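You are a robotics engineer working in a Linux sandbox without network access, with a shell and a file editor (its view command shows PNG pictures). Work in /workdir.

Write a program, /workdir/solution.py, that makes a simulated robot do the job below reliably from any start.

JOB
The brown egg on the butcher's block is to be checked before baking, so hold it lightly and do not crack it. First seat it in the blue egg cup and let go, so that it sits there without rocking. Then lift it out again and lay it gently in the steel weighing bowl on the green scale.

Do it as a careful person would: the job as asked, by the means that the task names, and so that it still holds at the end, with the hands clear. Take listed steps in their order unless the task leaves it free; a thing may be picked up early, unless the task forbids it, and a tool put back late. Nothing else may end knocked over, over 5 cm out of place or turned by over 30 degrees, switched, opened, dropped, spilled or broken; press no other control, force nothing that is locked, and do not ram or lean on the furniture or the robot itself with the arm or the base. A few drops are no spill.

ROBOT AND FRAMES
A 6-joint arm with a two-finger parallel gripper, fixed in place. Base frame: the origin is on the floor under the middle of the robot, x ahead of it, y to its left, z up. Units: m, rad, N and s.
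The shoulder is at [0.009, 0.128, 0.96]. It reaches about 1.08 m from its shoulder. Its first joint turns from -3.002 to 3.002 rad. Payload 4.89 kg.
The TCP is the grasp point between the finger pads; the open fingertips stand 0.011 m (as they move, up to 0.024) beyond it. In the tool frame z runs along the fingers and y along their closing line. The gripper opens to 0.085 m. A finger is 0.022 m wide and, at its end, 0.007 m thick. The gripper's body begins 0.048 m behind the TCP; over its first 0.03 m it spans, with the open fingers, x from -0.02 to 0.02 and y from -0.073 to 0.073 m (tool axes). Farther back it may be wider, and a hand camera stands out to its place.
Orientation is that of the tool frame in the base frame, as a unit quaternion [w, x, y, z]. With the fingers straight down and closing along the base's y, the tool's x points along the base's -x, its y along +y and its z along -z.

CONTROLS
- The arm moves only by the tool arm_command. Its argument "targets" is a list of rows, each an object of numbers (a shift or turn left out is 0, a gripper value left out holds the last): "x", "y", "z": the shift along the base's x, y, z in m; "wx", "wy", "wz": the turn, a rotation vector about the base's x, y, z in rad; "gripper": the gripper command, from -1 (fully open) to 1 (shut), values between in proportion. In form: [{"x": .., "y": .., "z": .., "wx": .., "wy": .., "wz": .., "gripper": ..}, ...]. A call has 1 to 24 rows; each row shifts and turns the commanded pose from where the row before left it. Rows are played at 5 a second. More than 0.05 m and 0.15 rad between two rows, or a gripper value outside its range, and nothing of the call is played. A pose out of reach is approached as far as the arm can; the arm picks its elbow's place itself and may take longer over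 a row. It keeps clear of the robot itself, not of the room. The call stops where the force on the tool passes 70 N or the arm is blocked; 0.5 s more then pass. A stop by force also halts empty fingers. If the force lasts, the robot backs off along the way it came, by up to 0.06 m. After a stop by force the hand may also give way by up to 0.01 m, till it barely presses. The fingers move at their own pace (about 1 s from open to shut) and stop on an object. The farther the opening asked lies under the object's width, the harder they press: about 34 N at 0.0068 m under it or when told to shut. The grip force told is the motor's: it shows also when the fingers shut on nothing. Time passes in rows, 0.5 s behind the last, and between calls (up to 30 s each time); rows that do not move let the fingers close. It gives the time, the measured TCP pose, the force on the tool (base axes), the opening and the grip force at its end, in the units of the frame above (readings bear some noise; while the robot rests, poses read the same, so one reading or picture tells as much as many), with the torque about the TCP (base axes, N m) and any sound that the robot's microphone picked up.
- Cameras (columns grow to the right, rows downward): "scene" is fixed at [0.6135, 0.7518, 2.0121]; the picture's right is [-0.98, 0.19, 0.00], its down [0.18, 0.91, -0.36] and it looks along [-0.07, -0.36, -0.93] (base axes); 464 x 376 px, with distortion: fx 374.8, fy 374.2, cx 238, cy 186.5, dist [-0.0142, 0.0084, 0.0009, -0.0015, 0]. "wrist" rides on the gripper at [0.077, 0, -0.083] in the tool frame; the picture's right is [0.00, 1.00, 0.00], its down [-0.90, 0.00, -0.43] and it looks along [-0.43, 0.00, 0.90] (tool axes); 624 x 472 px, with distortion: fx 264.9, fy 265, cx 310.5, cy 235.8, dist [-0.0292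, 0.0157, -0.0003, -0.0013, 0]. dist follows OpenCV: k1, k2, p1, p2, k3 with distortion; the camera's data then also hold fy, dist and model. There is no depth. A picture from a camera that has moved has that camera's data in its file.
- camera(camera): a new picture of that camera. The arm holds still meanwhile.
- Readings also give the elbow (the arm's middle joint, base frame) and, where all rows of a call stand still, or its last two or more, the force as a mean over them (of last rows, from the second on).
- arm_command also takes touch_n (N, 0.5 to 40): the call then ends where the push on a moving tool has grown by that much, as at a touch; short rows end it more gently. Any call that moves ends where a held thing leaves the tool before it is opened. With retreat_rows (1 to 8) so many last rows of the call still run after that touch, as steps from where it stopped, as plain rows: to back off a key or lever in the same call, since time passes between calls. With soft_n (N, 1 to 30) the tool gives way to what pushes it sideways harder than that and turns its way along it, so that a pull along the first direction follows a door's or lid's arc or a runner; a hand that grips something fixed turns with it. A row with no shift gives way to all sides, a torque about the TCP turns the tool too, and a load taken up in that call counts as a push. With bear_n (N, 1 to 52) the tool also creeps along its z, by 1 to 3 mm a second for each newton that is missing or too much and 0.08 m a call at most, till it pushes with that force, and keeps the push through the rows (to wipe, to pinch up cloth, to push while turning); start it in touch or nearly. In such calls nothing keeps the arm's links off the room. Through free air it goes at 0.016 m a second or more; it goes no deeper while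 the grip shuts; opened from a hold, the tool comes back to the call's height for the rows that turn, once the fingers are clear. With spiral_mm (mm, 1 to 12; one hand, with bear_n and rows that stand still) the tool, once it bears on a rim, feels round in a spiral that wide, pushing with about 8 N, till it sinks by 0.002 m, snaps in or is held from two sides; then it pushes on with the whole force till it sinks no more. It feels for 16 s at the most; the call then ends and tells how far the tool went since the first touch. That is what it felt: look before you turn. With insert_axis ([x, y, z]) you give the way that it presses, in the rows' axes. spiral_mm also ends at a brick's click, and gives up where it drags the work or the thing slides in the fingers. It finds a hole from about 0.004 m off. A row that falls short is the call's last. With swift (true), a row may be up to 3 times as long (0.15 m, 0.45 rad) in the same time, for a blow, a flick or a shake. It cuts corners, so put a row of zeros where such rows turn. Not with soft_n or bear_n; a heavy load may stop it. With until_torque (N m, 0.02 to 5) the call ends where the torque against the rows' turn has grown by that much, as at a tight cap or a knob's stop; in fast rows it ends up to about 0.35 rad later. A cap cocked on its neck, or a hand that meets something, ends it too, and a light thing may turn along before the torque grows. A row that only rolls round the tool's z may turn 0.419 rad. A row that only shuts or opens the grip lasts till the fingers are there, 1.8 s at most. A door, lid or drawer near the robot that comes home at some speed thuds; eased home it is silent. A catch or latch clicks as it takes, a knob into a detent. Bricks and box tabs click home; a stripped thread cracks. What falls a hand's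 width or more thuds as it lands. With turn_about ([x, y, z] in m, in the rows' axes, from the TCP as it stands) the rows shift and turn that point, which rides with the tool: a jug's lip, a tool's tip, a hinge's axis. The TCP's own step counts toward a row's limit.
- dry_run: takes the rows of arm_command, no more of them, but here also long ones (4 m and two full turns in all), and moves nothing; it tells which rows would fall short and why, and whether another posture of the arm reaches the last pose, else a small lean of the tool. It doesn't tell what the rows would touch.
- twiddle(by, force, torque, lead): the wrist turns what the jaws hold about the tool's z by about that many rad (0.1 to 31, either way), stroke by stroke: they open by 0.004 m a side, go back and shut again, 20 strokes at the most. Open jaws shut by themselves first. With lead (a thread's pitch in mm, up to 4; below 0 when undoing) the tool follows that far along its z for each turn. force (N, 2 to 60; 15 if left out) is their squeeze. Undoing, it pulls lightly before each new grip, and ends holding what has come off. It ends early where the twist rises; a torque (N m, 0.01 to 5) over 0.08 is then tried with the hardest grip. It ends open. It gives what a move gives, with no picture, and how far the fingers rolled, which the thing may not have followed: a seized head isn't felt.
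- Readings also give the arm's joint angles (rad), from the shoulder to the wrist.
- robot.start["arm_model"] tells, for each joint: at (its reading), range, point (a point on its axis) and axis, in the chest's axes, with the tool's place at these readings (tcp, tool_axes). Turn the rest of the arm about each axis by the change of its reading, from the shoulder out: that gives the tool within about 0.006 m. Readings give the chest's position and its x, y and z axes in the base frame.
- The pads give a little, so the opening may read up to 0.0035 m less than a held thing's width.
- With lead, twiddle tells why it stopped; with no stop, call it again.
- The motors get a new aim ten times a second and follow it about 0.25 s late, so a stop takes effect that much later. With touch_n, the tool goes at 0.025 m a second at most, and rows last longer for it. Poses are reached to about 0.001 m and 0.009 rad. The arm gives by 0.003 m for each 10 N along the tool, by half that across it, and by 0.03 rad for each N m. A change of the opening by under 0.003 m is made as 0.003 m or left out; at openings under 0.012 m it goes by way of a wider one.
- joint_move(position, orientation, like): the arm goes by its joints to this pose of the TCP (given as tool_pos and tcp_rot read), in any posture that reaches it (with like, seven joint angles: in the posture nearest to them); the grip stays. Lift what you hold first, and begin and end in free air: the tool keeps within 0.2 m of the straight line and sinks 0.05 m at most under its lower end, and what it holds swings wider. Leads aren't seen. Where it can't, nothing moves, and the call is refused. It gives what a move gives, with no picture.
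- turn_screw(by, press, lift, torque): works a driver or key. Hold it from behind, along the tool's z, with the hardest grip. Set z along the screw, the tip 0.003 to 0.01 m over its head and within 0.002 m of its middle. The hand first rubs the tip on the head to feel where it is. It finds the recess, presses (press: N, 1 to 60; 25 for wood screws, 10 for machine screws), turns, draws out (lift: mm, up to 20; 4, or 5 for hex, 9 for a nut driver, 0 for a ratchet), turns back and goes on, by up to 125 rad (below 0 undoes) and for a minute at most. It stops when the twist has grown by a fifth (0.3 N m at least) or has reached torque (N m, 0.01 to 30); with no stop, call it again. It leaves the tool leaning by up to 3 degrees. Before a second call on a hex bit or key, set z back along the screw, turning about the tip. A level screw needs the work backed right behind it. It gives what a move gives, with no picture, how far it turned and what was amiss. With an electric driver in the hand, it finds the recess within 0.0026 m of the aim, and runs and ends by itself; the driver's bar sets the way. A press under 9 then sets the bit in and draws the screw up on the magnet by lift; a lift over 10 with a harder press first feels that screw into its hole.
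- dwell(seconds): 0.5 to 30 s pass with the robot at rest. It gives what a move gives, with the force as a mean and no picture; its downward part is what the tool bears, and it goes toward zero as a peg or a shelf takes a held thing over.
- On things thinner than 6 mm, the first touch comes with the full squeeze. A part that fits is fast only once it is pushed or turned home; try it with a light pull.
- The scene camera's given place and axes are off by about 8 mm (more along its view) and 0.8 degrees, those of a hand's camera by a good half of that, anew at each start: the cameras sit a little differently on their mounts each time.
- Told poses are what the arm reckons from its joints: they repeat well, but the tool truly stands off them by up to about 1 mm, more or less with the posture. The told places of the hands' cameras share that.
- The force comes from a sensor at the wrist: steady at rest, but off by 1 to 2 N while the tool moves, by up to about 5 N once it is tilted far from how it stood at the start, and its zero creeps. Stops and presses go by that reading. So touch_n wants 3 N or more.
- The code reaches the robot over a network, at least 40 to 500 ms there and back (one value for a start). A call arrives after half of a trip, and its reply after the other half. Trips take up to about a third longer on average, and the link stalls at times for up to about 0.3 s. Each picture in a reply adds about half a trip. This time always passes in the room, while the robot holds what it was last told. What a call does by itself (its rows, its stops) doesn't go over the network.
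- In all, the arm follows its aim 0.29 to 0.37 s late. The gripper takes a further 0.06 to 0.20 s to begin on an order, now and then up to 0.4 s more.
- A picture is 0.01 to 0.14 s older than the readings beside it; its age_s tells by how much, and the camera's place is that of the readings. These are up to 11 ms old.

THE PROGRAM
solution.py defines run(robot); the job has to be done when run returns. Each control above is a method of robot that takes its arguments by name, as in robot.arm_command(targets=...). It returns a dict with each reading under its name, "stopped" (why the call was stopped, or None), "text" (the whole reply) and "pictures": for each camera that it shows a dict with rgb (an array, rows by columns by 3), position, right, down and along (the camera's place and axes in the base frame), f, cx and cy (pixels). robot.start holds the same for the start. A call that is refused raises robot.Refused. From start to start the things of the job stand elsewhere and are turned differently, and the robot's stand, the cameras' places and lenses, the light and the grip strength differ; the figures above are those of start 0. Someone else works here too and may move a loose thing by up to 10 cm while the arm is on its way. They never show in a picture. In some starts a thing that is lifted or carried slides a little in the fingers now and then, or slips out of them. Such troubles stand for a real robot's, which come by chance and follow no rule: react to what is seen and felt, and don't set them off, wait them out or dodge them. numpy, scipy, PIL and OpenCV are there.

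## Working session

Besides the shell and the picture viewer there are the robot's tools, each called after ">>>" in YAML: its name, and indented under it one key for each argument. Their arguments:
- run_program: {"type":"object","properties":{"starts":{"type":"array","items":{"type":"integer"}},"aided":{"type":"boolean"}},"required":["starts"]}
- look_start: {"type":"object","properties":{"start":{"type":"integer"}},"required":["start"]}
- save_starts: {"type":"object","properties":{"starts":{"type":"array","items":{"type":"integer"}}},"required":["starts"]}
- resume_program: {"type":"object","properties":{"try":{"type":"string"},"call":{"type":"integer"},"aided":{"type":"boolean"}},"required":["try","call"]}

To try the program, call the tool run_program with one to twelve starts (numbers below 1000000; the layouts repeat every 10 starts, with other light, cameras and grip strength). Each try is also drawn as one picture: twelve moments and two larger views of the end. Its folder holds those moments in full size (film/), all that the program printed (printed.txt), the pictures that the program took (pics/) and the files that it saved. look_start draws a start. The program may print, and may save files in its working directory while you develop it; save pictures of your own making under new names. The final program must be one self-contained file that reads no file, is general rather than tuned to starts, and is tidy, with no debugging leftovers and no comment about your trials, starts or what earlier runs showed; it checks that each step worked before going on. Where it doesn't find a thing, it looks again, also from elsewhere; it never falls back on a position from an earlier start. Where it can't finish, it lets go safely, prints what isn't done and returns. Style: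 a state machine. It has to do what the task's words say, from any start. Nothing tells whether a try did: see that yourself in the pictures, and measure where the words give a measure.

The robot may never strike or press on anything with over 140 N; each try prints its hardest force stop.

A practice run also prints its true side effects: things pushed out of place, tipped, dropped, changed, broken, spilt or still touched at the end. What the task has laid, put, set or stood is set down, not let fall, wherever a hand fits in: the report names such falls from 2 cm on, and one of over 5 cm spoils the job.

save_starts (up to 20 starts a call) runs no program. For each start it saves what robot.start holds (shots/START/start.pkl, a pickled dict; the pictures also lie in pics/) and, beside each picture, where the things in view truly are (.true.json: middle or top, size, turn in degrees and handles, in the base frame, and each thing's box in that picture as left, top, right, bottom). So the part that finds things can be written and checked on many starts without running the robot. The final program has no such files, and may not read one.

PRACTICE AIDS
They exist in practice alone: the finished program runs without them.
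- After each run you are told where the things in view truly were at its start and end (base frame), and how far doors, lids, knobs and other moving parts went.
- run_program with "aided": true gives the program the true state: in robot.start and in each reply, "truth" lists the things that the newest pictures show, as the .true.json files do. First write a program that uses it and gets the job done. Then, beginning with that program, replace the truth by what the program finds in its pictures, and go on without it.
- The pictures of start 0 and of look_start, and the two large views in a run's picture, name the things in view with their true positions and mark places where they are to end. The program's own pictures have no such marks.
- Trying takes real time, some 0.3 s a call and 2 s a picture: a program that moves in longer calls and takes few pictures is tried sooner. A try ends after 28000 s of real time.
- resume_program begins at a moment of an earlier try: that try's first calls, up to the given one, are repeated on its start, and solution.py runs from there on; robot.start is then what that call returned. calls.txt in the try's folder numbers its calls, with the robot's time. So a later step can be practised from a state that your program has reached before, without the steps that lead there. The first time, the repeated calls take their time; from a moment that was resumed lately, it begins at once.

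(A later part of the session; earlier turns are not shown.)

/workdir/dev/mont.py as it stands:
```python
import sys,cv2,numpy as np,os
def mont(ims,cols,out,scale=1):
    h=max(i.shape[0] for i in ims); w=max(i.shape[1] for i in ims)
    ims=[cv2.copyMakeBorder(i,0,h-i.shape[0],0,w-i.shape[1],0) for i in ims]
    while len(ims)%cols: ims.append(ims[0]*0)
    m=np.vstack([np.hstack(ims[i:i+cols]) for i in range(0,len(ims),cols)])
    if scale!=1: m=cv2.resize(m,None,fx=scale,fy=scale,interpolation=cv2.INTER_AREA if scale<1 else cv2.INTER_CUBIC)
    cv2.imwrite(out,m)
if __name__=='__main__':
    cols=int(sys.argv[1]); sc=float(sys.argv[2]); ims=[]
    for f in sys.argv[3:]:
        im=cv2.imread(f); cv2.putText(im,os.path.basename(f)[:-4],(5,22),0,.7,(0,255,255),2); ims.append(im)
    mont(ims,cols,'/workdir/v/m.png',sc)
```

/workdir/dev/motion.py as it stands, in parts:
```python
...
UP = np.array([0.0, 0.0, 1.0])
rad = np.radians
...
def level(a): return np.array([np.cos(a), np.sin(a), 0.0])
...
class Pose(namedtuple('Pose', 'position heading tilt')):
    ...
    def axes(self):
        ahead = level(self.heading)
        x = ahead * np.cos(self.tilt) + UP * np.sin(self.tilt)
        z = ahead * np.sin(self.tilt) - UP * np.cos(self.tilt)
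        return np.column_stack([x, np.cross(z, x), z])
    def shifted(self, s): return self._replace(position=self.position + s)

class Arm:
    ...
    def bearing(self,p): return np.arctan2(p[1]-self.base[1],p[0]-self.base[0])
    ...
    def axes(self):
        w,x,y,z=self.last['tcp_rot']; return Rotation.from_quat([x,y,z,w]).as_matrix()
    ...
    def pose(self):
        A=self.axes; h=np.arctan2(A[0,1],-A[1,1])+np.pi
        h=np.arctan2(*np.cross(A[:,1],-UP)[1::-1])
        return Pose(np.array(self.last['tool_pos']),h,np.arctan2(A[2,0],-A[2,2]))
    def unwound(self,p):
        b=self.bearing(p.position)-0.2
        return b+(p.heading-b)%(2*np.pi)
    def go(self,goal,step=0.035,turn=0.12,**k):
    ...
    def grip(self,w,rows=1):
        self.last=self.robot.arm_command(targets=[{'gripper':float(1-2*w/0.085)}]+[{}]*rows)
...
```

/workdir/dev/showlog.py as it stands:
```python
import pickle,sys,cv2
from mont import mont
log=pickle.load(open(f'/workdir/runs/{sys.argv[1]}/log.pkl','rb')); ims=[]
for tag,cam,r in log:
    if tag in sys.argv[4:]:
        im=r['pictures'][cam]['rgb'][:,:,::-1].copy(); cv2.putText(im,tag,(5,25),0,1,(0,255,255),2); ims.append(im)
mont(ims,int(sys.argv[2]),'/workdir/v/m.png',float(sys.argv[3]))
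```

View /workdir/v/m.png

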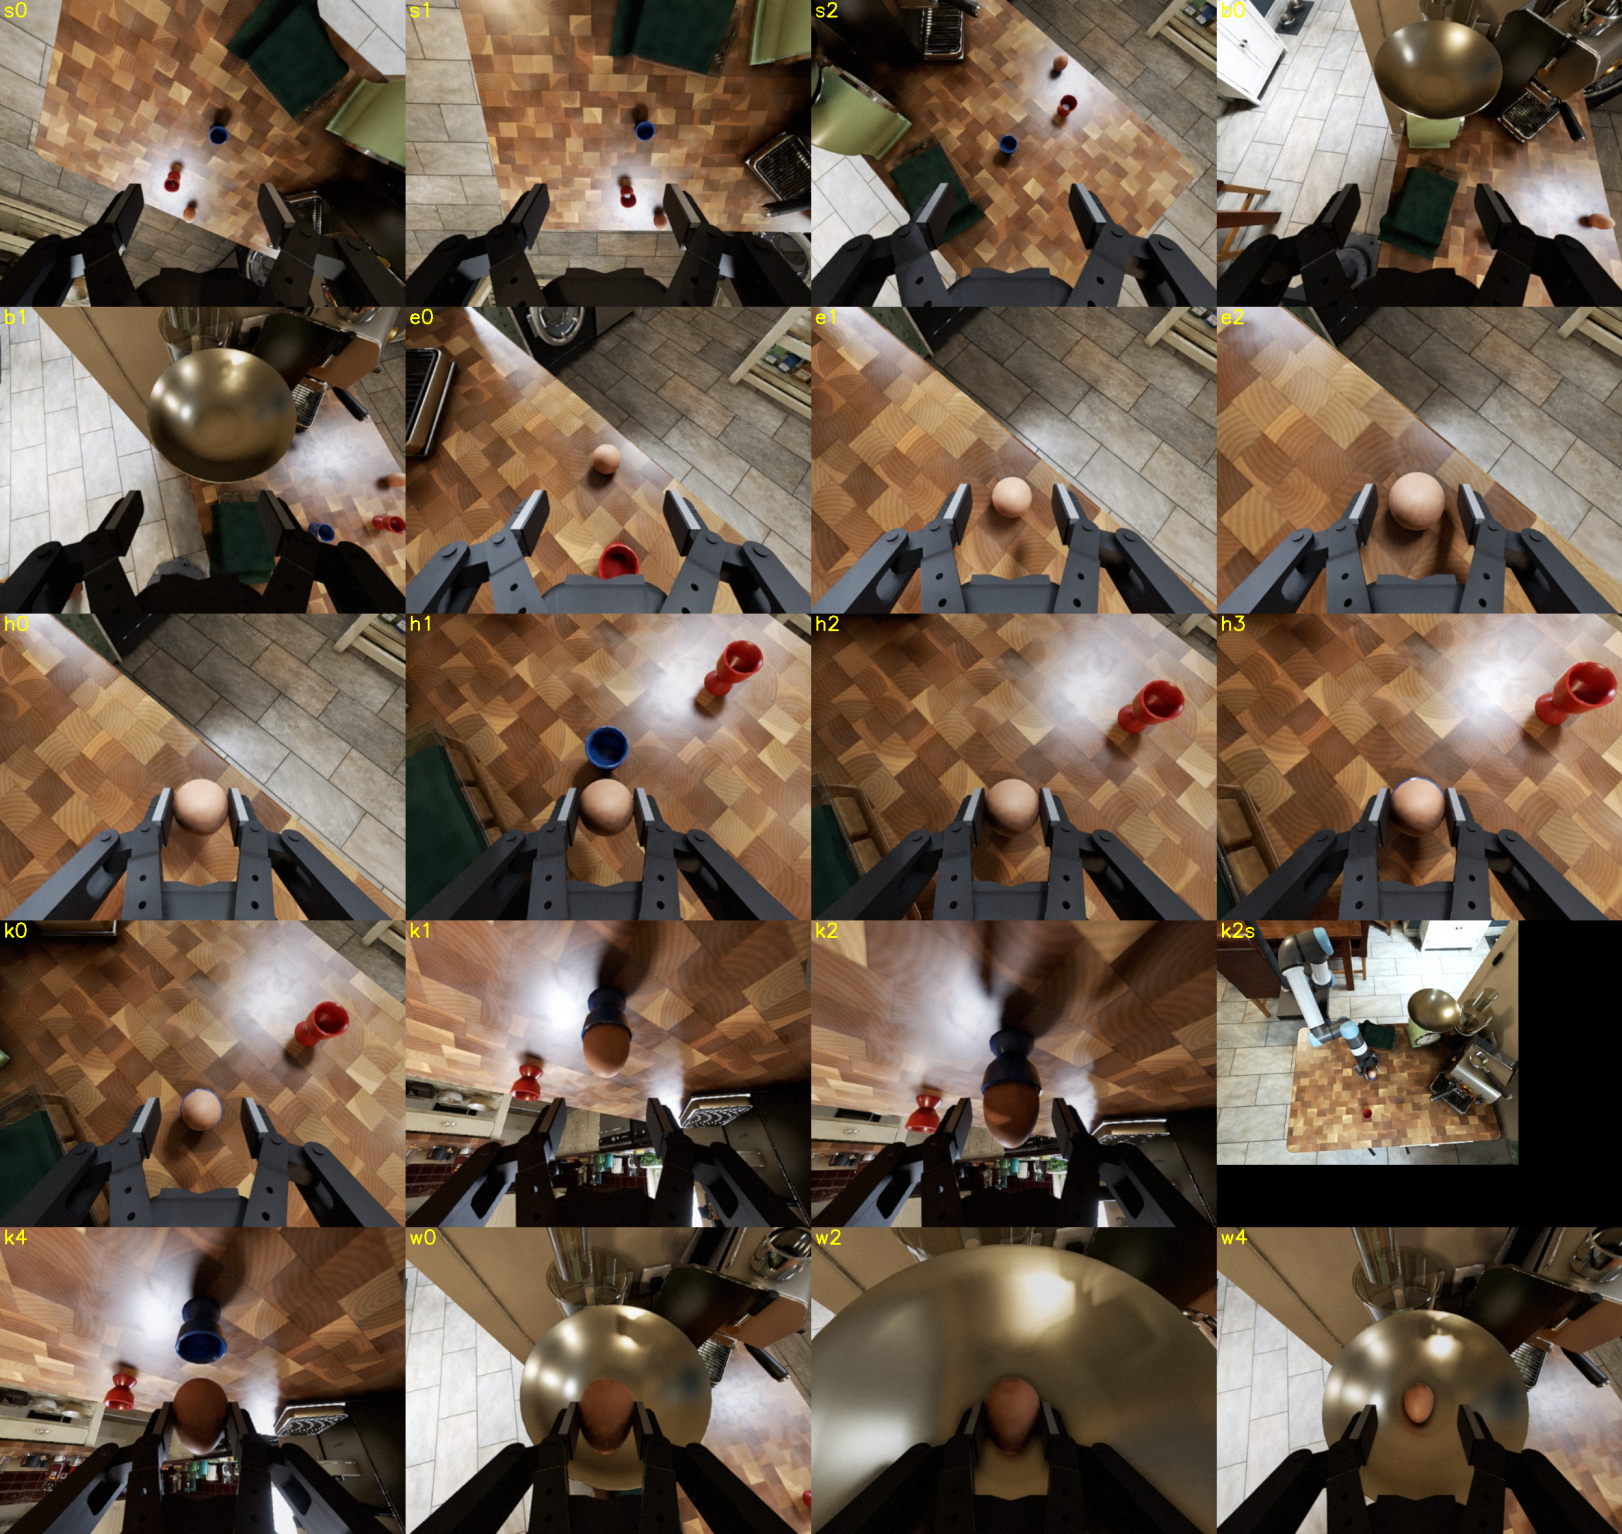

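>>> run_program:
  starts: [21,22,23,24,27,28,29,30,35,36]
  aided: true

```text
start 21: the program ran to its end; ended at 108 s after 68 calls; force stops 0; side effects: none; picture: runs/006_start21/film.png
truly, at the start (base frame, m): egg middle [0.602, 0.223, 0.948], turned -107.0 degrees; egg cup middle [0.648, 0.34, 0.944], turned 153.0 degrees; scale bowl top [0.375, 0.715, 1.14], turned 98.0 degrees; dark green cloth middle [0.37, 0.438, 0.961], its own corners [[0.433, 0.322, 0.923], [0.477, 0.534, 0.975], [0.328, 0.563, 0.943], [0.27, 0.354, 0.926]], 84% lying open; clear food box lid middle [0.4, 0.485, 0.968], turned 78.0 degrees; clear food box middle [0.4, 0.485, 0.944], turned 78.0 degrees; flapjack middle [0.384, 0.546, 0.937], turned 81.0 degrees
truly, at the end (base frame, m): egg middle [0.373, 0.717, 1.16], turned 178.0 degrees; egg cup middle [0.648, 0.341, 0.944], turned 154.0 degrees; scale bowl top [0.375, 0.713, 1.14], turned 98.0 degrees; steel weighing bowl middle [0.375, 0.713, 1.171], turned 98.0 degrees; processor lid middle [0.385, 0.935, 1.234], turned 70.0 degrees; group lock lever middle [0.608, 0.769, 1.2], turned to 0.3 degrees (shut 0.0, open 80.0); green kitchen scale middle [0.374, 0.715, 1.011], turned 98.0 degrees; processor bowl middle [0.378, 0.917, 1.114], turned 70.0 degrees; processor whisk middle [0.385, 0.935, 1.099], turned to 0.0 degrees (shut 0.0, open 360.0); brown-handled portafilter middle [0.708, 0.857, 1.248], turned 119.0 degrees; clear food box lid middle [0.4, 0.485, 0.968], turned 78.0 degrees; flapjack middle [0.384, 0.546, 0.937], turned 81.0 degrees; flapjack middle [0.439, 0.534, 0.937], turned 78.0 degrees; dark green cloth middle [0.37, 0.438, 0.961], its own corners [[0.433, 0.322,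 0.923], [0.477, 0.534, 0.975], [0.328, 0.563, 0.943], [0.27, 0.354, 0.926]], 84% lying open; food processor middle [0.385, 0.935, 0.99], turned 70.0 degrees; clear food box middle [0.4, 0.485, 0.944], turned 78.0 degrees
truly, parts that move: scale needle turns from -80 (shut) to 420 (open) degrees: 0 at the start, 0 to 0 on the way, 0 at the end; group lock lever turns from 0 (shut) to 80 (open) degrees: 0.3 at the start, 0.3 to 0.3 on the way, 0.3 at the end; processor whisk turns from 0 (shut) to 360 (open) degrees: 0 at the start, 0 to 0 on the way, 0 at the end; food processor dial turns from 0 (shut) to 120 (open) degrees: 0 at the start, 0 to 0 on the way, 0 at the end

start 22: the program ran to its end; ended at 100 s after 68 calls; force stops 0; side effects: none; picture: runs/006_start22/film.png
truly, at the start (base frame, m): egg middle [0.692, 0.492, 0.948], turned -84.0 degrees; egg cup middle [0.574, 0.183, 0.944], turned 39.0 degrees; scale bowl top [0.425, 0.615, 1.14], turned 98.0 degrees; steel weighing bowl middle [0.425, 0.615, 1.172], turned 98.0 degrees; dark green cloth middle [0.42, 0.339, 0.961], its own corners [[0.483, 0.222, 0.923], [0.526, 0.434, 0.975], [0.378, 0.464, 0.943], [0.32, 0.254, 0.926]], 84% lying open; scale cradle middle [0.425, 0.615, 1.136], slid to 0.0 (shut -0.003, open 0.018); clear food box lid middle [0.45, 0.385, 0.968], turned 78.0 degrees
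truly, at the end (base frame, m): egg middle [0.433, 0.609, 1.159], turned 176.0 degrees; egg cup middle [0.574, 0.183, 0.944], turned 39.0 degrees; scale bowl top [0.424, 0.614, 1.14], turned 98.0 degrees; steel weighing bowl middle [0.424, 0.614, 1.171], turned 98.0 degrees; processor lid middle [0.435, 0.835, 1.234], turned 70.0 degrees; green kitchen scale middle [0.424, 0.615, 1.011], turned 98.0 degrees; group lock lever middle [0.658, 0.67, 1.2], turned to 0.3 degrees (shut 0.0, open 80.0); processor bowl middle [0.428, 0.817, 1.114], turned 70.0 degrees; processor whisk middle [0.435, 0.835, 1.099], turned to 0.0 degrees (shut 0.0, open 360.0); brown-handled portafilter middle [0.758, 0.757, 1.248], turned 119.0 degrees; clear food box lid middle [0.45, 0.385, 0.968], turned 78.0 degrees; espresso mode dial middle [0.76, 0.644, 1.167], turned to 0.0 degrees (shut 0.0, open 120.0); food processor middle [0.435, 0.835, 0.99], turned 70.0 degrees; dark green cloth middle [0.42, 0.339, 0.961], its own corners [[0.483, 0.222, 0.923], [0.526, 0.434, 0.975], [0.378, 0.464, 0.943], [0.32, 0.254, 0.926]], 84% lying open; clear food box middle [0.45, 0.385, 0.944], turned 78.0 degrees; espresso machine middle [0.72, 0.765, 1.085], turned 47.0 degrees
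truly, parts that move: scale cradle slides from -3 (shut) to 18 (open) mm: 0 at the start, 0 to 0 on the way, 0 at the end; group lock lever turns from 0 (shut) to 80 (open) degrees: 0.3 at the start, 0.3 to 0.3 on the way, 0.3 at the end; espresso mode dial turns from 0 (shut) to 120 (open) degrees: 0 at the start, 0 to 0 on the way, 0 at the end; scale needle turns from -80 (shut) to 420 (open) degrees: 0 at the start, 0 to 0 on the way, 0 at the end; processor whisk turns from 0 (shut) to 360 (open) degrees: 0 at the start, 0 to 0 on the way, 0 at the end; espresso machine drip tray slides from 0 (shut) to 90 (open) mm: 0 at the start, 0 to 0 on the way, 0 at the end; steam valve turns from 0 (shut) to 120 (open) degrees: 0 at the start, 0 to 0 on the way, 0 at the end

start 23: the program ran to its end; ended at 129 s after 68 calls; force stops 0; side effects: none; picture: runs/006_start23/film.png
truly, at the start (base frame, m): egg middle [0.759, 0.323, 0.948], turned -155.0 degrees; egg cup middle [0.684, 0.419, 0.944], turned 78.0 degrees; scale bowl top [0.475, 0.715, 1.14], turned 98.0 degrees
truly, at the end (base frame, m): egg middle [0.463, 0.714, 1.159], turned 175.0 degrees; egg cup middle [0.685, 0.418, 0.944], turned 77.0 degrees; scale bowl top [0.475, 0.713, 1.14], turned 98.0 degrees; steel weighing bowl middle [0.475, 0.713, 1.171], turned 98.0 degrees; processor lid middle [0.485, 0.935, 1.234], turned 70.0 degrees; green kitchen scale middle [0.474, 0.715, 1.011], turned 98.0 degrees; group lock lever middle [0.708, 0.77, 1.2], turned to 0.3 degrees (shut 0.0, open 80.0); processor bowl middle [0.478, 0.917, 1.114], turned 70.0 degrees; processor whisk middle [0.485, 0.935, 1.099], turned to 0.0 degrees (shut 0.0, open 360.0); brown-handled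 portafilter middle [0.808, 0.858, 1.248], turned 119.0 degrees; clear food box lid middle [0.5, 0.485, 0.968], turned 78.0 degrees; flapjack middle [0.484, 0.546, 0.937], turned 81.0 degrees; espresso mode dial middle [0.81, 0.744, 1.167], turned to 0.0 degrees (shut 0.0, open 120.0); flapjack middle [0.539, 0.534, 0.937], turned 78.0 degrees; dark green cloth middle [0.47, 0.439, 0.961], its own corners [[0.533, 0.322, 0.923], [0.576, 0.534, 0.975], [0.428, 0.564, 0.943], [0.37, 0.354, 0.926]], 84% lying open; food processor middle [0.485, 0.935, 0.99], turned 70.0 degrees
truly, parts that move: scale cradle slides from -3 (shut) to 18 (open) mm: 0 at the start, 0 to 0 on the way, 0 at the end; group lock lever turns from 0 (shut) to 80 (open) degrees: 0.3 at the start, 0.3 to 0.3 on the way, 0.3 at the end; processor whisk turns from 0 (shut) to 360 (open) degrees: 0 at the start, 0 to 0 on the way, 0 at the end; espresso mode dial turns from 0 (shut) to 120 (open) degrees: 0 at the start, 0 to 0 on the way, 0 at the end; espresso machine drip tray slides from 0 (shut) to 90 (open) mm: 0 at the start, 0 to 0 on the way, 0 at the end; food processor dial turns from 0 (shut) to 120 (open) degrees: 0 at the start, 0 to 0 on the way, 0 at the end

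start 24: the program ran to its end; ended at 124 s after 68 calls; force stops 0; side effects: none; picture: runs/006_start24/film.png
truly, at the start (base frame, m): egg middle [0.696, 0.301, 0.948], turned -15.0 degrees; egg cup middle [0.745, 0.421, 0.944], turned 82.0 degrees; scale bowl top [0.475, 0.665, 1.14], turned 98.0 degrees
truly, at the end (base frame, m): egg middle [0.469, 0.664, 1.16], turned 154.0 degrees; egg cup middle [0.745, 0.42, 0.944], turned 80.0 degrees; scale bowl top [0.474, 0.663, 1.14], turned 98.0 degrees; steel weighing bowl middle [0.474, 0.663, 1.171], turned 98.0 degrees; processor lid middle [0.485, 0.885, 1.234], turned 70.0 degrees; green kitchen scale middle [0.474, 0.665, 1.011], turned 98.0 degrees; group lock lever middle [0.708, 0.72, 1.2], turned to 0.3 degrees (shut 0.0, open 80.0); processor bowl middle [0.478, 0.867, 1.114], turned 70.0 degrees; processor whisk middle [0.485, 0.885, 1.099], turned to 0.0 degrees (shut 0.0, open 360.0); brown-handled portafilter middle [0.808, 0.808, 1.248], turned 119.0 degrees; clear food box lid middle [0.5, 0.435, 0.968], turned 78.0 degrees; flapjack middle [0.484, 0.496, 0.937], turned 81.0 degrees; flapjack middle [0.539, 0.484, 0.937], turned 78.0 degrees; espresso mode dial middle [0.81, 0.694, 1.167], turned to 0.0 degrees (shut 0.0, open 120.0); food processor middle [0.485, 0.885, 0.99], turned 70.0 degrees; dark green cloth middle [0.47, 0.389, 0.961], its own corners [[0.533, 0.272, 0.923], [0.576, 0.484, 0.975], [0.428, 0.514, 0.943], [0.37, 0.304, 0.926]], 84% lying open
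truly, parts that move: group lock lever turns from 0 (shut) to 80 (open) degrees: 0.3 at the start, 0.3 to 0.3 on the way, 0.3 at the end; scale cradle slides from -3 (shut) to 18 (open) mm: 0 at the start, 0 to 0 on the way, 0 at the end; processor whisk turns from 0 (shut) to 360 (open) degrees: 0 at the start, 0 to 0 on the way, 0 at the end; espresso mode dial turns from 0 (shut) to 120 (open) degrees: 0 at the start, 0 to 0 on the way, 0 at the end; espresso machine drip tray slides from 0 (shut) to 90 (open) mm: 0 at the start, 0 to 0 on the way, 0 at the end; espresso group head slides from 0 (shut) to 28 (open) mm: 0.2 at the start, 0.2 to 0.2 on the way, 0.2 at the end; food processor dial turns from 0 (shut) to 120 (open) degrees: 0 at the start, 0 to 0 on the way, 0 at the end

start 27: the program ran to its end; ended at 99 s after 67 calls; force stops 0; side effects: hen egg broken; spilled 29 ml or g; hen egg was dropped, not set down; something was spilt; egg was let fall 6118 cm into its place; picture: runs/006_start27/film.png
truly, at the start (base frame, m): egg middle [0.646, 0.295, 0.948], turned 112.0 degrees; egg cup middle [0.931, 0.205, 0.944], turned -126.0 degrees; scale bowl top [0.475, 0.665, 1.14], turned 98.0 degrees; dark green cloth middle [0.47, 0.388, 0.961], its own corners [[0.533, 0.272, 0.923], [0.577, 0.484, 0.975], [0.428, 0.513, 0.943], [0.37, 0.304, 0.926]], 84% lying open; steel weighing bowl middle [0.475, 0.665, 1.172], turned 98.0 degrees
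truly, at the end (base frame, m): egg cup middle [0.931, 0.205, 0.944], turned -125.0 degrees; scale bowl top [0.474, 0.662, 1.14], turned 98.0 degrees; steel weighing bowl middle [0.474, 0.662, 1.172], turned 98.0 degrees; processor lid middle [0.485, 0.885, 1.234], turned 70.0 degrees; green kitchen scale middle [0.474, 0.665, 1.011], turned 98.0 degrees; group lock lever middle [0.708, 0.719, 1.2], turned to 0.3 degrees (shut 0.0, open 80.0); processor bowl middle [0.478, 0.867, 1.114], turned 70.0 degrees; processor whisk middle [0.485, 0.885, 1.099], turned to 0.0 degrees (shut 0.0, open 360.0); brown-handled portafilter middle [0.808, 0.807, 1.248], turned 119.0 degrees; clear food box lid middle [0.5, 0.435, 0.968], turned 78.0 degrees; flapjack middle [0.484, 0.496, 0.937], turned 81.0 degrees; espresso mode dial middle [0.81, 0.694, 1.167], turned to 0.0 degrees (shut 0.0, open 120.0); flapjack middle [0.539, 0.484, 0.937], turned 78.0 degrees; food processor middle [0.485, 0.885, 0.99], turned 70.0 degrees; dark green cloth middle [0.47, 0.388, 0.961], its own corners [[0.533, 0.272, 0.923], [0.577, 0.484, 0.975], [0.428, 0.513, 0.943], [0.37, 0.304, 0.926]], 84% lying open; food processor dial middle [0.564, 0.856, 0.978], turned to 0.0 degrees (shut 0.0, open 120.0)
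truly, parts that move: group lock lever turns from 0 (shut) to 80 (open) degrees: 0.3 at the start, 0.3 to 0.3 on the way, 0.3 at the end; processor whisk turns from 0 (shut) to 360 (open) degrees: 0 at the start, 0 to 0 on the way, 0 at the end; espresso mode dial turns from 0 (shut) to 120 (open) degrees: 0 at the start, 0 to 0 on the way, 0 at the end; food processor dial turns from 0 (shut) to 120 (open) degrees: 0 at the start, 0 to 0 on the way, 0 at the end

start 28: the program ran to its end; ended at 99 s after 68 calls; force stops 0; side effects: none; picture: runs/006_start28/film.png
truly, at the start (base frame, m): egg middle [0.861, 0.406, 0.948], turned 80.0 degrees; egg cup middle [0.622, 0.302, 0.944], turned 149.0 degrees; scale bowl top [0.425, 0.665, 1.14], turned 98.0 degrees
truly, at the end (base frame, m): egg middle [0.42, 0.666, 1.16], turned -28.0 degrees; egg cup middle [0.622, 0.301, 0.944], turned 149.0 degrees; scale bowl top [0.425, 0.663, 1.14], turned 98.0 degrees; steel weighing bowl middle [0.425, 0.663, 1.171], turned 98.0 degrees; processor lid middle [0.435, 0.885, 1.234], turned 70.0 degrees; green kitchen scale middle [0.424, 0.665, 1.011], turned 98.0 degrees; group lock lever middle [0.658, 0.72, 1.2], turned to 0.3 degrees (shut 0.0, open 80.0); processor bowl middle [0.428, 0.867, 1.114], turned 70.0 degrees; processor whisk middle [0.435, 0.885, 1.099], turned to 0.0 degrees (shut 0.0, open 360.0); brown-handled portafilter middle [0.758, 0.807, 1.248], turned 119.0 degrees; clear food box lid middle [0.45, 0.435, 0.968], turned 78.0 degrees; flapjack middle [0.434, 0.496, 0.937], turned 81.0 degrees; espresso mode dial middle [0.76, 0.694, 1.167], turned to 0.0 degrees (shut 0.0, open 120.0); flapjack middle [0.489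, 0.484, 0.937], turned 78.0 degrees; dark green cloth middle [0.42, 0.389, 0.961], its own corners [[0.483, 0.272, 0.923], [0.526, 0.484, 0.975], [0.378, 0.514, 0.943], [0.32, 0.304, 0.926]], 84% lying open; food processor middle [0.435, 0.885, 0.99], turned 70.0 degrees
truly, parts that move: espresso mode dial turns from 0 (shut) to 120 (open) degrees: 0 at the start, 0 to 0 on the way, 0 at the end; group lock lever turns from 0 (shut) to 80 (open) degrees: 0.3 at the start, 0.3 to 0.3 on the way, 0.3 at the end; scale needle turns from -80 (shut) to 420 (open) degrees: 0 at the start, 0 to 0 on the way, 0 at the end; processor whisk turns from 0 (shut) to 360 (open) degrees: 0 at the start, 0 to 0 on the way, 0 at the end; espresso machine drip tray slides from 0 (shut) to 90 (open) mm: 0 at the start, 0 to 0 on the way, 0 at the end; food processor dial turns from 0 (shut) to 120 (open) degrees: 0 at the start, 0 to 0 on the way, 0 at the end

start 29: the program ran to its end; ended at 113 s after 69 calls; force stops 0; side effects: none; picture: runs/006_start29/film.png
truly, at the start (base frame, m): egg middle [0.783, 0.471, 0.948], turned -25.0 degrees; egg cup middle [0.713, 0.094, 0.944], turned 31.0 degrees; scale bowl top [0.425, 0.665, 1.14], turned 98.0 degrees; dark green cloth middle [0.42, 0.389, 0.961], its own corners [[0.483, 0.272, 0.923], [0.526, 0.484, 0.975], [0.378, 0.514, 0.943], [0.32, 0.304, 0.926]], 84% lying open; clear food box lid middle [0.45, 0.435, 0.968], turned 78.0 degrees; clear food box middle [0.45, 0.435, 0.944], turned 78.0 degrees
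truly, at the end (base frame, m): egg middle [0.429, 0.667, 1.16], turned 167.0 degrees; egg cup middle [0.713, 0.094, 0.944], turned 32.0 degrees; scale bowl top [0.424, 0.663, 1.14], turned 98.0 degrees; steel weighing bowl middle [0.424, 0.663, 1.171], turned 98.0 degrees; processor lid middle [0.435, 0.885, 1.234], turned 70.0 degrees; group lock lever middle [0.658, 0.72, 1.2], turned to 0.3 degrees (shut 0.0, open 80.0); green kitchen scale middle [0.424, 0.665, 1.011], turned 98.0 degrees; processor bowl middle [0.428, 0.867, 1.114], turned 70.0 degrees; processor whisk middle [0.435, 0.885, 1.099], turned to 0.0 degrees (shut 0.0, open 360.0); brown-handled portafilter middle [0.758, 0.807, 1.248], turned 119.0 degrees; clear food box lid middle [0.45, 0.435, 0.968], turned 78.0 degrees; flapjack middle [0.434, 0.496, 0.937], turned 81.0 degrees; espresso mode dial middle [0.76, 0.694, 1.167], turned to 0.0 degrees (shut 0.0, open 120.0); flapjack middle [0.489, 0.484, 0.937], turned 78.0 degrees; dark green cloth middle [0.42, 0.389, 0.961], its own corners [[0.483, 0.272, 0.923], [0.526, 0.484, 0.975], [0.378, 0.514, 0.943], [0.32, 0.304, 0.926]], 84% lying open; food processor middle [0.435, 0.885, 0.99], turned 70.0 degrees
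truly, parts that move: scale needle turns from -80 (shut) to 420 (open) degrees: 0 at the start, 0 to 0 on the way, 0 at the end; group lock lever turns from 0 (shut) to 80 (open) degrees: 0.3 at the start, 0.3 to 0.3 on the way, 0.3 at the end; processor whisk turns from 0 (shut) to 360 (open) degrees: 0 at the start, 0 to 0 on the way, 0 at the end; espresso mode dial turns from 0 (shut) to 120 (open) degrees: 0 at the start, 0 to 0 on the way, 0 at the end; espresso machine drip tray slides from 0 (shut) to 90 (open) mm: 0 at the start, 0 to 0 on the way, 0 at the end; steam valve turns from 0 (shut) to 120 (open) degrees: 0 at the start, 0 to 0 on the way, 0 at the end; food processor dial turns from 0 (shut) to 120 (open) degrees: 0 at the start, 0 to 0 on the way, 0 at the end

start 30: the program ran to its end; ended at 98 s after 68 calls; force stops 0; side effects: none; picture: runs/006_start30/film.png
truly, at the start (base frame, m): egg middle [0.939, 0.489, 0.948], turned -144.0 degrees; egg cup middle [0.655, 0.414, 0.944], turned 136.0 degrees; scale bowl top [0.425, 0.715, 1.14], turned 98.0 degrees
truly, at the end (base frame, m): egg middle [0.444, 0.695, 1.159], turned -43.0 degrees; egg cup middle [0.655, 0.414, 0.944], turned 136.0 degrees; scale bowl top [0.425, 0.712, 1.14], turned 98.0 degrees; steel weighing bowl middle [0.425, 0.712, 1.171], turned 98.0 degrees; processor lid middle [0.435, 0.935, 1.234], turned 70.0 degrees; group lock lever middle [0.658, 0.77, 1.2], turned to 0.3 degrees (shut 0.0, open 80.0); green kitchen scale middle [0.424, 0.715, 1.011], turned 98.0 degrees; processor bowl middle [0.428, 0.917, 1.114], turned 70.0 degrees; processor whisk middle [0.435, 0.935, 1.099], turned to 0.0 degrees (shut 0.0, open 360.0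); brown-handled portafilter middle [0.758, 0.857, 1.248], turned 119.0 degrees; clear food box lid middle [0.45, 0.485, 0.968], turned 78.0 degrees; espresso mode dial middle [0.76, 0.744, 1.167], turned to 0.0 degrees (shut 0.0, open 120.0); flapjack middle [0.489, 0.534, 0.937], turned 78.0 degrees; dark green cloth middle [0.42, 0.439, 0.961], its own corners [[0.483, 0.322, 0.923], [0.526, 0.534, 0.975], [0.378, 0.564, 0.943], [0.32, 0.354, 0.926]], 84% lying open; food processor middle [0.435, 0.935, 0.99], turned 70.0 degrees; clear food box middle [0.45, 0.485, 0.944], turned 78.0 degrees
truly, parts that move: group lock lever turns from 0 (shut) to 80 (open) degrees: 0.3 at the start, 0.3 to 0.3 on the way, 0.3 at the end; espresso mode dial turns from 0 (shut) to 120 (open) degrees: 0 at the start, 0 to 0 on the way, 0 at the end; scale cradle slides from -3 (shut) to 18 (open) mm: 0 at the start, 0 to 0 on the way, 0 at the end; processor whisk turns from 0 (shut) to 360 (open) degrees: 0 at the start, 0 to 0 on the way, 0 at the end; steam valve turns from 0 (shut) to 120 (open) degrees: 0 at the start, 0 to 0 on the way, 0 at the end; espresso machine drip tray slides from 0 (shut) to 90 (open) mm: 0 at the start, 0 to 0 on the way, 0 at the end; food processor dial turns from 0 (shut) to 120 (open) degrees: 0 at the start, 0 to 0 on the way, 0 at the end

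start 35: the program ran to its end; ended at 108 s after 69 calls; force stops 0; side effects: none; picture: runs/006_start35/film.png
truly, at the start (base frame, m): egg middle [0.88, 0.326, 0.948], turned 124.0 degrees; egg cup middle [0.971, 0.086, 0.944], turned 76.0 degrees; scale bowl top [0.475, 0.665, 1.14], turned 98.0 degrees; dark green cloth middle [0.47, 0.388, 0.961], its own corners [[0.533, 0.272, 0.923], [0.577, 0.484, 0.975], [0.428, 0.513, 0.943], [0.37, 0.304, 0.926]], 84% lying open
truly, at the end (base frame, m): egg middle [0.471, 0.662, 1.159], turned -37.0 degrees; egg cup middle [0.971, 0.086, 0.944], turned 76.0 degrees; scale bowl top [0.474, 0.663, 1.14], turned 98.0 degrees; steel weighing bowl middle [0.474, 0.663, 1.171], turned 98.0 degrees; processor lid middle [0.485, 0.885, 1.234], turned 70.0 degrees; group lock lever middle [0.708, 0.719, 1.2], turned to 0.3 degrees (shut 0.0, open 80.0); processor bowl middle [0.478, 0.867, 1.114], turned 70.0 degrees; processor whisk middle [0.485, 0.885, 1.099], turned to 0.0 degrees (shut 0.0, open 360.0); brown-handled portafilter middle [0.808, 0.807, 1.248], turned 119.0 degrees; clear food box lid middle [0.5, 0.435, 0.968], turned 78.0 degrees; flapjack middle [0.484, 0.496, 0.937], turned 81.0 degrees; espresso mode dial middle [0.81, 0.694, 1.167], turned to 0.0 degrees (shut 0.0, open 120.0); flapjack middle [0.539, 0.484, 0.937], turned 78.0 degrees; food processor middle [0.485, 0.885, 0.99], turned 70.0 degrees; dark green cloth middle [0.47, 0.388, 0.961], its own corners [[0.533, 0.272, 0.923], [0.577, 0.484, 0.975], [0.428, 0.513, 0.943], [0.37, 0.304, 0.926]], 84% lying open; food processor dial middle [0.564, 0.856, 0.978], turned to 0.0 degrees (shut 0.0, open 120.0)
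truly, parts that move: group lock lever turns from 0 (shut) to 80 (open) degrees: 0.3 at the start, 0.3 to 0.3 on the way, 0.3 at the end; processor whisk turns from 0 (shut) to 360 (open) degrees: 0 at the start, 0 to 0 on the way, 0 at the end; espresso mode dial turns from 0 (shut) to 120 (open) degrees: 0 at the start, 0 to 0 on the way, 0 at the end; food processor dial turns from 0 (shut) to 120 (open) degrees: 0 at the start, 0 to 0 on the way, 0 at the end

start 36: the program ran to its end; ended at 120 s after 69 calls; force stops 0; side effects: none; picture: runs/006_start36/film.png
truly, at the start (base frame, m): egg middle [0.741, 0.29, 0.948], turned -38.0 degrees; egg cup middle [0.549, 0.013, 0.944], turned 62.0 degrees; scale bowl top [0.475, 0.665, 1.14], turned 98.0 degrees
truly, at the end (base frame, m): egg middle [0.479, 0.663, 1.16], turned 162.0 degrees; egg cup middle [0.55, 0.011, 0.944], turned 62.0 degrees; scale bowl top [0.474, 0.664, 1.14], turned 98.0 degrees; steel weighing bowl middle [0.474, 0.664, 1.171], turned 98.0 degrees; processor lid middle [0.485, 0.885, 1.234], turned 70.0 degrees; green kitchen scale middle [0.474, 0.665, 1.011], turned 98.0 degrees; group lock lever middle [0.708, 0.72, 1.2], turned to 0.3 degrees (shut 0.0, open 80.0); processor bowl middle [0.478, 0.867, 1.114], turned 70.0 degrees; processor whisk middle [0.485, 0.885, 1.099], turned to 0.0 degrees (shut 0.0, open 360.0); brown-handled portafilter middle [0.808, 0.808, 1.248], turned 119.0 degrees; clear food box lid middle [0.5, 0.435, 0.968], turned 78.0 degrees; flapjack middle [0.484, 0.496, 0.937], turned 81.0 degrees; espresso mode dial middle [0.81, 0.694, 1.167], turned to 0.0 degrees (shut 0.0, open 120.0); flapjack middle [0.539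, 0.484, 0.937], turned 78.0 degrees; food processor middle [0.485, 0.885, 0.99], turned 70.0 degrees; dark green cloth middle [0.47, 0.389, 0.961], its own corners [[0.533, 0.272, 0.923], [0.576, 0.484, 0.975], [0.428, 0.514, 0.943], [0.37, 0.304, 0.926]], 84% lying open
truly, parts that move: group lock lever turns from 0 (shut) to 80 (open) degrees: 0.3 at the start, 0.3 to 0.3 on the way, 0.3 at the end; processor whisk turns from 0 (shut) to 360 (open) degrees: 0 at the start, 0 to 0 on the way, 0 at the end; espresso mode dial turns from 0 (shut) to 120 (open) degrees: 0 at the start, 0 to 0 on the way, 0 at the end; food processor dial turns from 0 (shut) to 120 (open) degrees: 0 at the start, 0 to 0 on the way, 0 at the end
```

```bash
cd /workdir/runs
grep -vE "^(s[012]|b[01]|c0|e0|k2s|w2s)" 006_start27/out.txt | cut -c1-120 | sed -n 2,21p; python3 - <<'EOF'
import pickle,glob,numpy as np
from scipy.spatial.transform import Rotation as Ro
for f in sorted(glob.glob('00[56]_start*/log.pkl')):
    s=f[4:11]+' '
    for tag,cam,r in pickle.load(open(f,'rb')):
        if tag in('e3','h0','h1','h2','k3','k4','w0','w1'):
            e=[t for t in r['truth'] if t['name']=='egg']
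            if not e: continue
            w,x,y,z=r['tcp_rot']; A=Ro.from_quat([x,y,z,w]).as_matrix()
            d=A.T@(np.array(e[0]['centre'])-r['tool_pos'])*1000
            s+='%s %.0f,%.0f %d° %.0fN|'%(tag,d[0],d[2],e[0]['tilt'],r['gripper_force'])
    print(s)
    s='      bowl'
    for tag,cam,r in pickle.load(open(f,'rb')):
        if tag in('k4','w0','w1','w2','w3'):
            e=[t for t in r['truth'] if t['name']=='scale bowl']; s+=' %s %s'%(tag,e[0]['top'][1] if e else None)
    if f[9:11] in('27','30','21'): print(s)
EOF
```

```text
e2 t 30.5 [0.6437, 0.293, 0.9629] gap 0.0623 gf 0.0 | egg [0.646 0.295 0.948] 0 cup [0.931 0.205]
e3 t 33.3 [0.6437, 0.2931, 0.9628] gap 0.0413 gf 1.9 | egg [0.646 0.295 0.948] 0 cup [0.931 0.205]
h0 t 35.3 [0.6427, 0.293, 1.012] gap 0.0413 gf 2.1 | egg [0.645 0.295 0.998] 0 cup [0.931 0.205]
h1 t 38.5 [0.8741, 0.1768, 1.0292] gap 0.0413 gf 2.2 | egg [0.877 0.178 1.015] 0 cup [0.931 0.205]
h2 t 41.3 [0.928, 0.203, 1.0199] gap 0.0413 gf 2.6 | egg [0.931 0.205 1.005] 0 cup [0.931 0.205]
seat t 45.4 [0.9281, 0.2035, 0.9932] F [1.4, -1.8, 0.1] gap 0.0413 gf 2.2 stopped in row 10: the force on the tool
h3 t 45.4 [0.9281, 0.2035, 0.9932] gap 0.0413 gf 2.2 | egg [0.931 0.205 0.979] 0 cup [0.931 0.205]
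k0 t 50.1 [0.928, 0.2032, 1.0482] gap 0.0619 gf 0.1 | egg [0.931 0.205 0.979] 0 cup [0.931 0.205]
k1 t 61.5 [0.9258, 0.204, 1.0477] gap 0.0619 gf 0.1 | egg [0.931 0.205 0.979] 0 cup [0.931 0.205]
down t 64.9 [0.925, 0.2037, 0.993] F [1.9, -2.2, -0.3] gap 0.0619 gf 0.0 
k2 t 64.9 [0.925, 0.2037, 0.993] gap 0.0619 gf 0.0 | egg [0.931 0.205 0.979] 0 cup [0.931 0.205]
k3 t 68.3 [0.925, 0.2039, 0.993] gap 0.0427 gf 16.9 | egg [0.931 0.205 0.979] 0 cup [0.931 0.205]
k4 t 70.2 [0.9252, 0.2038, 1.0427] gap 0.0427 gf 16.5 | egg [0.931 0.205 1.029] 0 cup [0.931 0.205]
w0 t 82.8 [0.4405, 0.6068, 1.2953] gap 0.0395 gf 0.1 | egg [ -3.687  -0.965 -59.979] 44 cup [0.931 0.205]
w1 t 85.3 [0.4718, 0.657, 1.1911] gap 0.0395 gf 0.1 | egg [ -3.687  -0.965 -59.979] 44 cup [0.931 0.205]
lay t 89.5 [0.4721, 0.6566, 1.1687] F [2.9, -1.0, 2.9] gap 0.0395 gf 0.1 
w2 t 89.5 [0.4721, 0.6566, 1.1687] gap 0.0395 gf 0.1 | egg [ -3.687  -0.965 -59.979] 44 cup [0.931 0.205]
w3 t 95.7 [0.4514, 0.6239, 1.2865] gap 0.0626 gf 0.1 | egg [ -3.687  -0.965 -59.979] 44 cup [0.931 0.205]
w4 t 95.7 [0.4514, 0.6239, 1.2865] gap 0.0626 gf 0.1 | egg [ -3.687  -0.965 -59.979] 44 cup [0.931 0.205]
offset [ -4.162  -1.63  -61.119]Traceback (most recent call last):
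  File "<stdin>", line 9, in <module>
KeyError: 'tcp_rot'
```

```bash
cd /workdir/runs; python3 - <<'EOF'
import pickle,glob,numpy as np
l=pickle.load(open('006_start27/log.pkl','rb'))
print(l[5][2].keys()); print(l[5][2]['text'][:300]); print({k:v for k,v in l[5][2]['pictures']['wrist'].items() if k!='rgb'})
print(open('006_start27/calls.txt').read().splitlines()[48:58])
for f in sorted(glob.glob('00[56]_start*/log.pkl')):
    s=f[4:11]+' '
    for tag,cam,r in pickle.load(open(f,'rb')):
        if tag in('e3','h0','h1','h2','k3','k4','w0','w1'):
            e=[t for t in r['truth'] if t['name']=='egg']
            if not e: continue
            p=r['pictures']['wrist']
            C=np.array([p['right'],p['down'],p['along']]); K=np.array([[0,1,0],[-.9024,0,-.4308],[-.4308,0,.9024]])
            d=(K.T@C@(np.array(e[0]['centre'])-p['position'])+[.0775,0,-.083])*1000
            s+='%s %.0f,%.0f %d°|'%(tag,d[0],d[2],e[0]['tilt'])
    print(s)
    s='      bowl'
    for tag,cam,r in pickle.load(open(f,'rb')):
        if tag in('k4','w0','w1','w2','w3'):
            e=[t for t in r['truth'] if t['name']=='scale bowl']; s+=' %s %s'%(tag,e[0]['top'][1] if e else None)
    if f[9:11] in('27','30','21'): print(s)
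EOF
cd 006_start27/film; ls; python3 /workdir/dev/mont.py 3 0.9 07* 08* 09*
```

```text
dict_keys(['stopped', 'text', 'taken', 'truth', 'pictures'])
taken
{'position': array([0.392 , 0.535 , 1.4529]), 'right': array([ 0.9386, -0.3451,  0.0032]), 'down': array([-0.3331, -0.9082, -0.2534]), 'along': array([ 0.0904,  0.2368, -0.9673]), 'f': 264.9, 'cx': 310.5, 'cy': 235.8, 'fy': 265.0, 'dist': array([-0.0292,  0.0157, -0.0003, -0.0013,  0.    ]), 'model': 'radial', 'age_s': 0.031}
['49 68.3 s arm_command', '50 68.3 s camera', '51 70.2 s arm_command', '52 70.3 s camera', '53 73.8 s arm_command', '54 77.5 s arm_command', '55 82.8 s arm_command', '56 82.8 s camera', '57 85.3 s arm_command', '58 85.4 s camera']
start20 e3 -3,14 1°|h0 -2,14 0°|h1 -3,14 0°|h2 -3,13 0°|k3 4,15 1°|k4 3,15 1°|w0 2,16 79°|w1 1,16 78°|
start25 e3 -2,14 1°|h0 -2,14 1°|h1 -2,14 1°|h2 -3,14 1°|k3 4,15 1°|k4 5,15 1°|w0 7,22 80°|w1 8,22 80°|
start26 e3 -0,12 0°|h0 0,14 3°|h1 2,14 6°|h2 1,15 6°|k3 5,13 6°|k4 5,14 6°|w0 3,20 78°|w1 4,20 78°|
start21 e3 1,12 0°|h0 2,12 1°|h1 2,12 0°|h2 2,12 0°|k3 2,16 0°|k4 2,15 1°|w0 5,16 80°|w1 4,16 80°|
      bowl k4 0.715 w0 0.715 w1 0.715 w2 0.715 w3 0.713
start22 e3 -2,15 0°|h0 -2,14 1°|h1 -1,15 0°|h2 -1,14 1°|k3 3,16 1°|k4 3,16 1°|w0 4,16 79°|w1 4,15 79°|
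start23 e3 2,13 1°|h0 2,13 1°|h1 2,13 1°|h2 2,12 1°|k3 3,15 1°|k4 4,15 1°|w0 5,16 79°|w1 5,15 79°|
start24 e3 -2,14 0°|h0 -2,14 0°|h1 -1,14 1°|h2 -2,14 1°|k3 4,15 2°|k4 4,15 2°|w0 4,15 82°|w1 4,15 82°|
start27 e3 -3,14 0°|h0 -3,13 0°|h1 -3,14 0°|h2 -3,14 0°|k3 4,15 0°|k4 4,14 0°|w0 -45416,41251 44°|w1 -45536,40920 44°|
      bowl k4 0.665 w0 0.665 w1 0.665 w2 0.665 w3 0.662
start28 e3 -3,14 2°|h0 -3,13 2°|h1 -3,13 2°|h2 -3,13 2°|k3 4,15 1°|k4 4,14 1°|w0 4,14 81°|w1 4,13 80°|
start29 e3 -1,15 2°|h0 -2,15 2°|h1 -1,15 1°|h2 -2,15 2°|k3 4,15 7°|k4 4,15 7°|w0 8,15 88°|w1 8,14 88°|
start30 e3 -3,15 1°|h0 -3,14 1°|h1 -3,15 1°|h2 -3,15 2°|k3 4,14 1°|k4 4,14 2°|w0 3,14 80°|w1 4,14 80°|
      bowl k4 0.715 w0 0.715 w1 0.715 w2 0.715 w3 0.712
start35 e3 -3,14 0°|h0 -3,14 1°|h1 -3,13 0°|h2 -4,14 0°|k3 3,14 0°|k4 2,14 0°|w0 3,14 80°|w1 4,14 80°|
start36 e3 1,13 1°|h0 1,12 1°|h1 2,13 1°|h2 2,13 1°|k3 4,15 2°|k4 4,14 2°|w0 3,14 81°|w1 4,14 81°|
00_0s.png
01_11s.png
02_19s.png
03_29s.png
04_41s.png
05_52s.png
06_58s.png
07_65s.png
08_78s.png
09_90s.png
10_90s.png
11_99s.png
```

View /workdir/v/m.png

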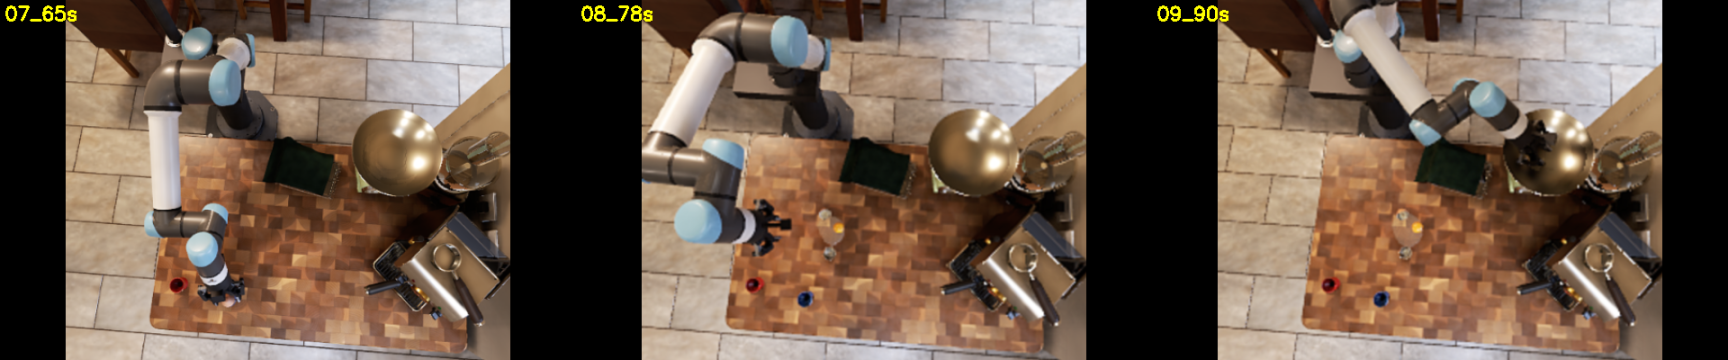

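```bash
cd /workdir/dev; cat > exp5.py <<'EOF'

def run(robot):
    sys.stdout=open('out.txt','w',buffering=1)
    a=Arm(robot)
    a.last=robot.dwell(seconds=0.5)
    def tr(tag,pic=False):
        T=robot.camera(camera='wrist')['truth'] if pic else a.last['truth']
        e=[t for t in T if t['name']=='egg']; b=[t for t in T if t['name']=='scale bowl']
        l=a.last
        d=a.axes.T@(np.array(e[0]['centre'])-l['tool_pos'])*1000 if e else None
        print(tag,l['time'],l['tool_pos'],'tilt %.0f'%np.degrees(a.pose.tilt),l['finger_gap'],l['gripper_force'],None if d is None else d.round(0),e and e[0]['tilt'],b and b[0]['top'],l['wrist_force'],(l['stopped'] or '')[:60])
        return b
    b_=tr('0',True); bowl=np.array(b_[0]['top']); bb=a.bearing(bowl)
    def seg(goal,n,**k):
        p=a.pose; h0=a.unwound(p); h1=a.unwound(goal)
        for s in np.arange(1,n+1)/n:
            a.go(Pose(p.position+s*(goal.position-p.position),h0+s*(h1-h0),p.tilt+s*(goal.tilt-p.tilt)),**k); tr('s')
    c=a.pose.position; b=a.bearing(c); hub=a.base+level(b)*min(0.68,np.linalg.norm(c[:2]-a.base[:2])); hub[2]=1.15
    seg(a.pose._replace(position=hub),3,step=0.025); hub=hub.copy(); hub[2]=1.29
    seg(Pose(hub,b+rad(15),rad(45)),9,step=0.025)
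    A=Pose(0,bb+rad(12),rad(45)); p=A._replace(position=bowl+UP*0.021-A.axes[:,2]*0.017+A.axes[:,0]*0.005)
    seg(p.shifted(UP*0.12-level(bb)*0.06),3,step=0.025)
    a.go(p.shifted(UP*0.015),step=0.015); tr('w1',True)
    a.go(p.shifted(-UP*0.01),step=0.0015,touch_n=3); tr('lay')
    a.last=robot.dwell(seconds=1); tr('dwell')
    a.grip(0.046,4); tr('o1'); a.grip(0.062,1); tr('o2')
    seg(p.shifted(UP*0.11-level(bb)*0.04),5,step=0.015)
EOF
cat motion.py exp5.py > ../solution.py
```

```text
(no output)
```

>>> resume_program:
  try: "006_start27"
  call: 52
  aided: true

```text
start 27: the program ran to its end; ended at 117 s after 28 calls; force stops 0; side effects: hen egg broken; spilled 45 ml or g; hen egg was dropped, not set down; something was spilt; egg was let fall 6117 cm into its place; picture: runs/007_start27/film.png
truly, at the start (base frame, m): egg middle [0.646, 0.295, 0.948], turned 112.0 degrees; egg cup middle [0.931, 0.205, 0.944], turned -126.0 degrees; scale bowl top [0.475, 0.665, 1.14], turned 98.0 degrees; dark green cloth middle [0.47, 0.388, 0.961], its own corners [[0.533, 0.272, 0.923], [0.577, 0.484, 0.975], [0.428, 0.513, 0.943], [0.37, 0.304, 0.926]], 84% lying open; steel weighing bowl middle [0.475, 0.665, 1.172], turned 98.0 degrees
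truly, at the end (base frame, m): egg cup middle [0.931, 0.205, 0.944], turned -125.0 degrees; scale bowl top [0.474, 0.662, 1.14], turned 98.0 degrees; steel weighing bowl middle [0.474, 0.662, 1.172], turned 98.0 degrees; processor lid middle [0.485, 0.885, 1.234], turned 70.0 degrees; green kitchen scale middle [0.474, 0.665, 1.011], turned 98.0 degrees; group lock lever middle [0.708, 0.719, 1.2], turned to 0.3 degrees (shut 0.0, open 80.0); processor bowl middle [0.478, 0.867, 1.114], turned 70.0 degrees; processor whisk middle [0.485, 0.885, 1.099], turned to 0.0 degrees (shut 0.0, open 360.0); brown-handled portafilter middle [0.808, 0.807, 1.248], turned 119.0 degrees; clear food box lid middle [0.5, 0.435, 0.968], turned 78.0 degrees; flapjack middle [0.484, 0.496, 0.937], turned 81.0 degrees; espresso mode dial middle [0.81, 0.694, 1.167], turned to 0.0 degrees (shut 0.0, open 120.0); flapjack middle [0.539, 0.484, 0.937], turned 78.0 degrees; food processor middle [0.485, 0.885, 0.99], turned 70.0 degrees; dark green cloth middle [0.47, 0.388, 0.961], its own corners [[0.533, 0.272, 0.923], [0.577, 0.484, 0.975], [0.428, 0.513, 0.943], [0.37, 0.304, 0.926]], 84% lying open; food processor dial middle [0.564, 0.856, 0.978], turned to 0.0 degrees (shut 0.0, open 120.0)
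truly, parts that move: scale cradle slides from -3 (shut) to 18 (open) mm: 0 at the start, 0 to 0 on the way, 0 at the end; group lock lever turns from 0 (shut) to 80 (open) degrees: 0.3 at the start, 0.3 to 0.3 on the way, 0.3 at the end; processor whisk turns from 0 (shut) to 360 (open) degrees: 0 at the start, 0 to 0 on the way, 0 at the end; espresso mode dial turns from 0 (shut) to 120 (open) degrees: 0 at the start, 0 to 0 on the way, 0 at the end; food processor dial turns from 0 (shut) to 120 (open) degrees: 0 at the start, 0 to 0 on the way, 0 at the end
```

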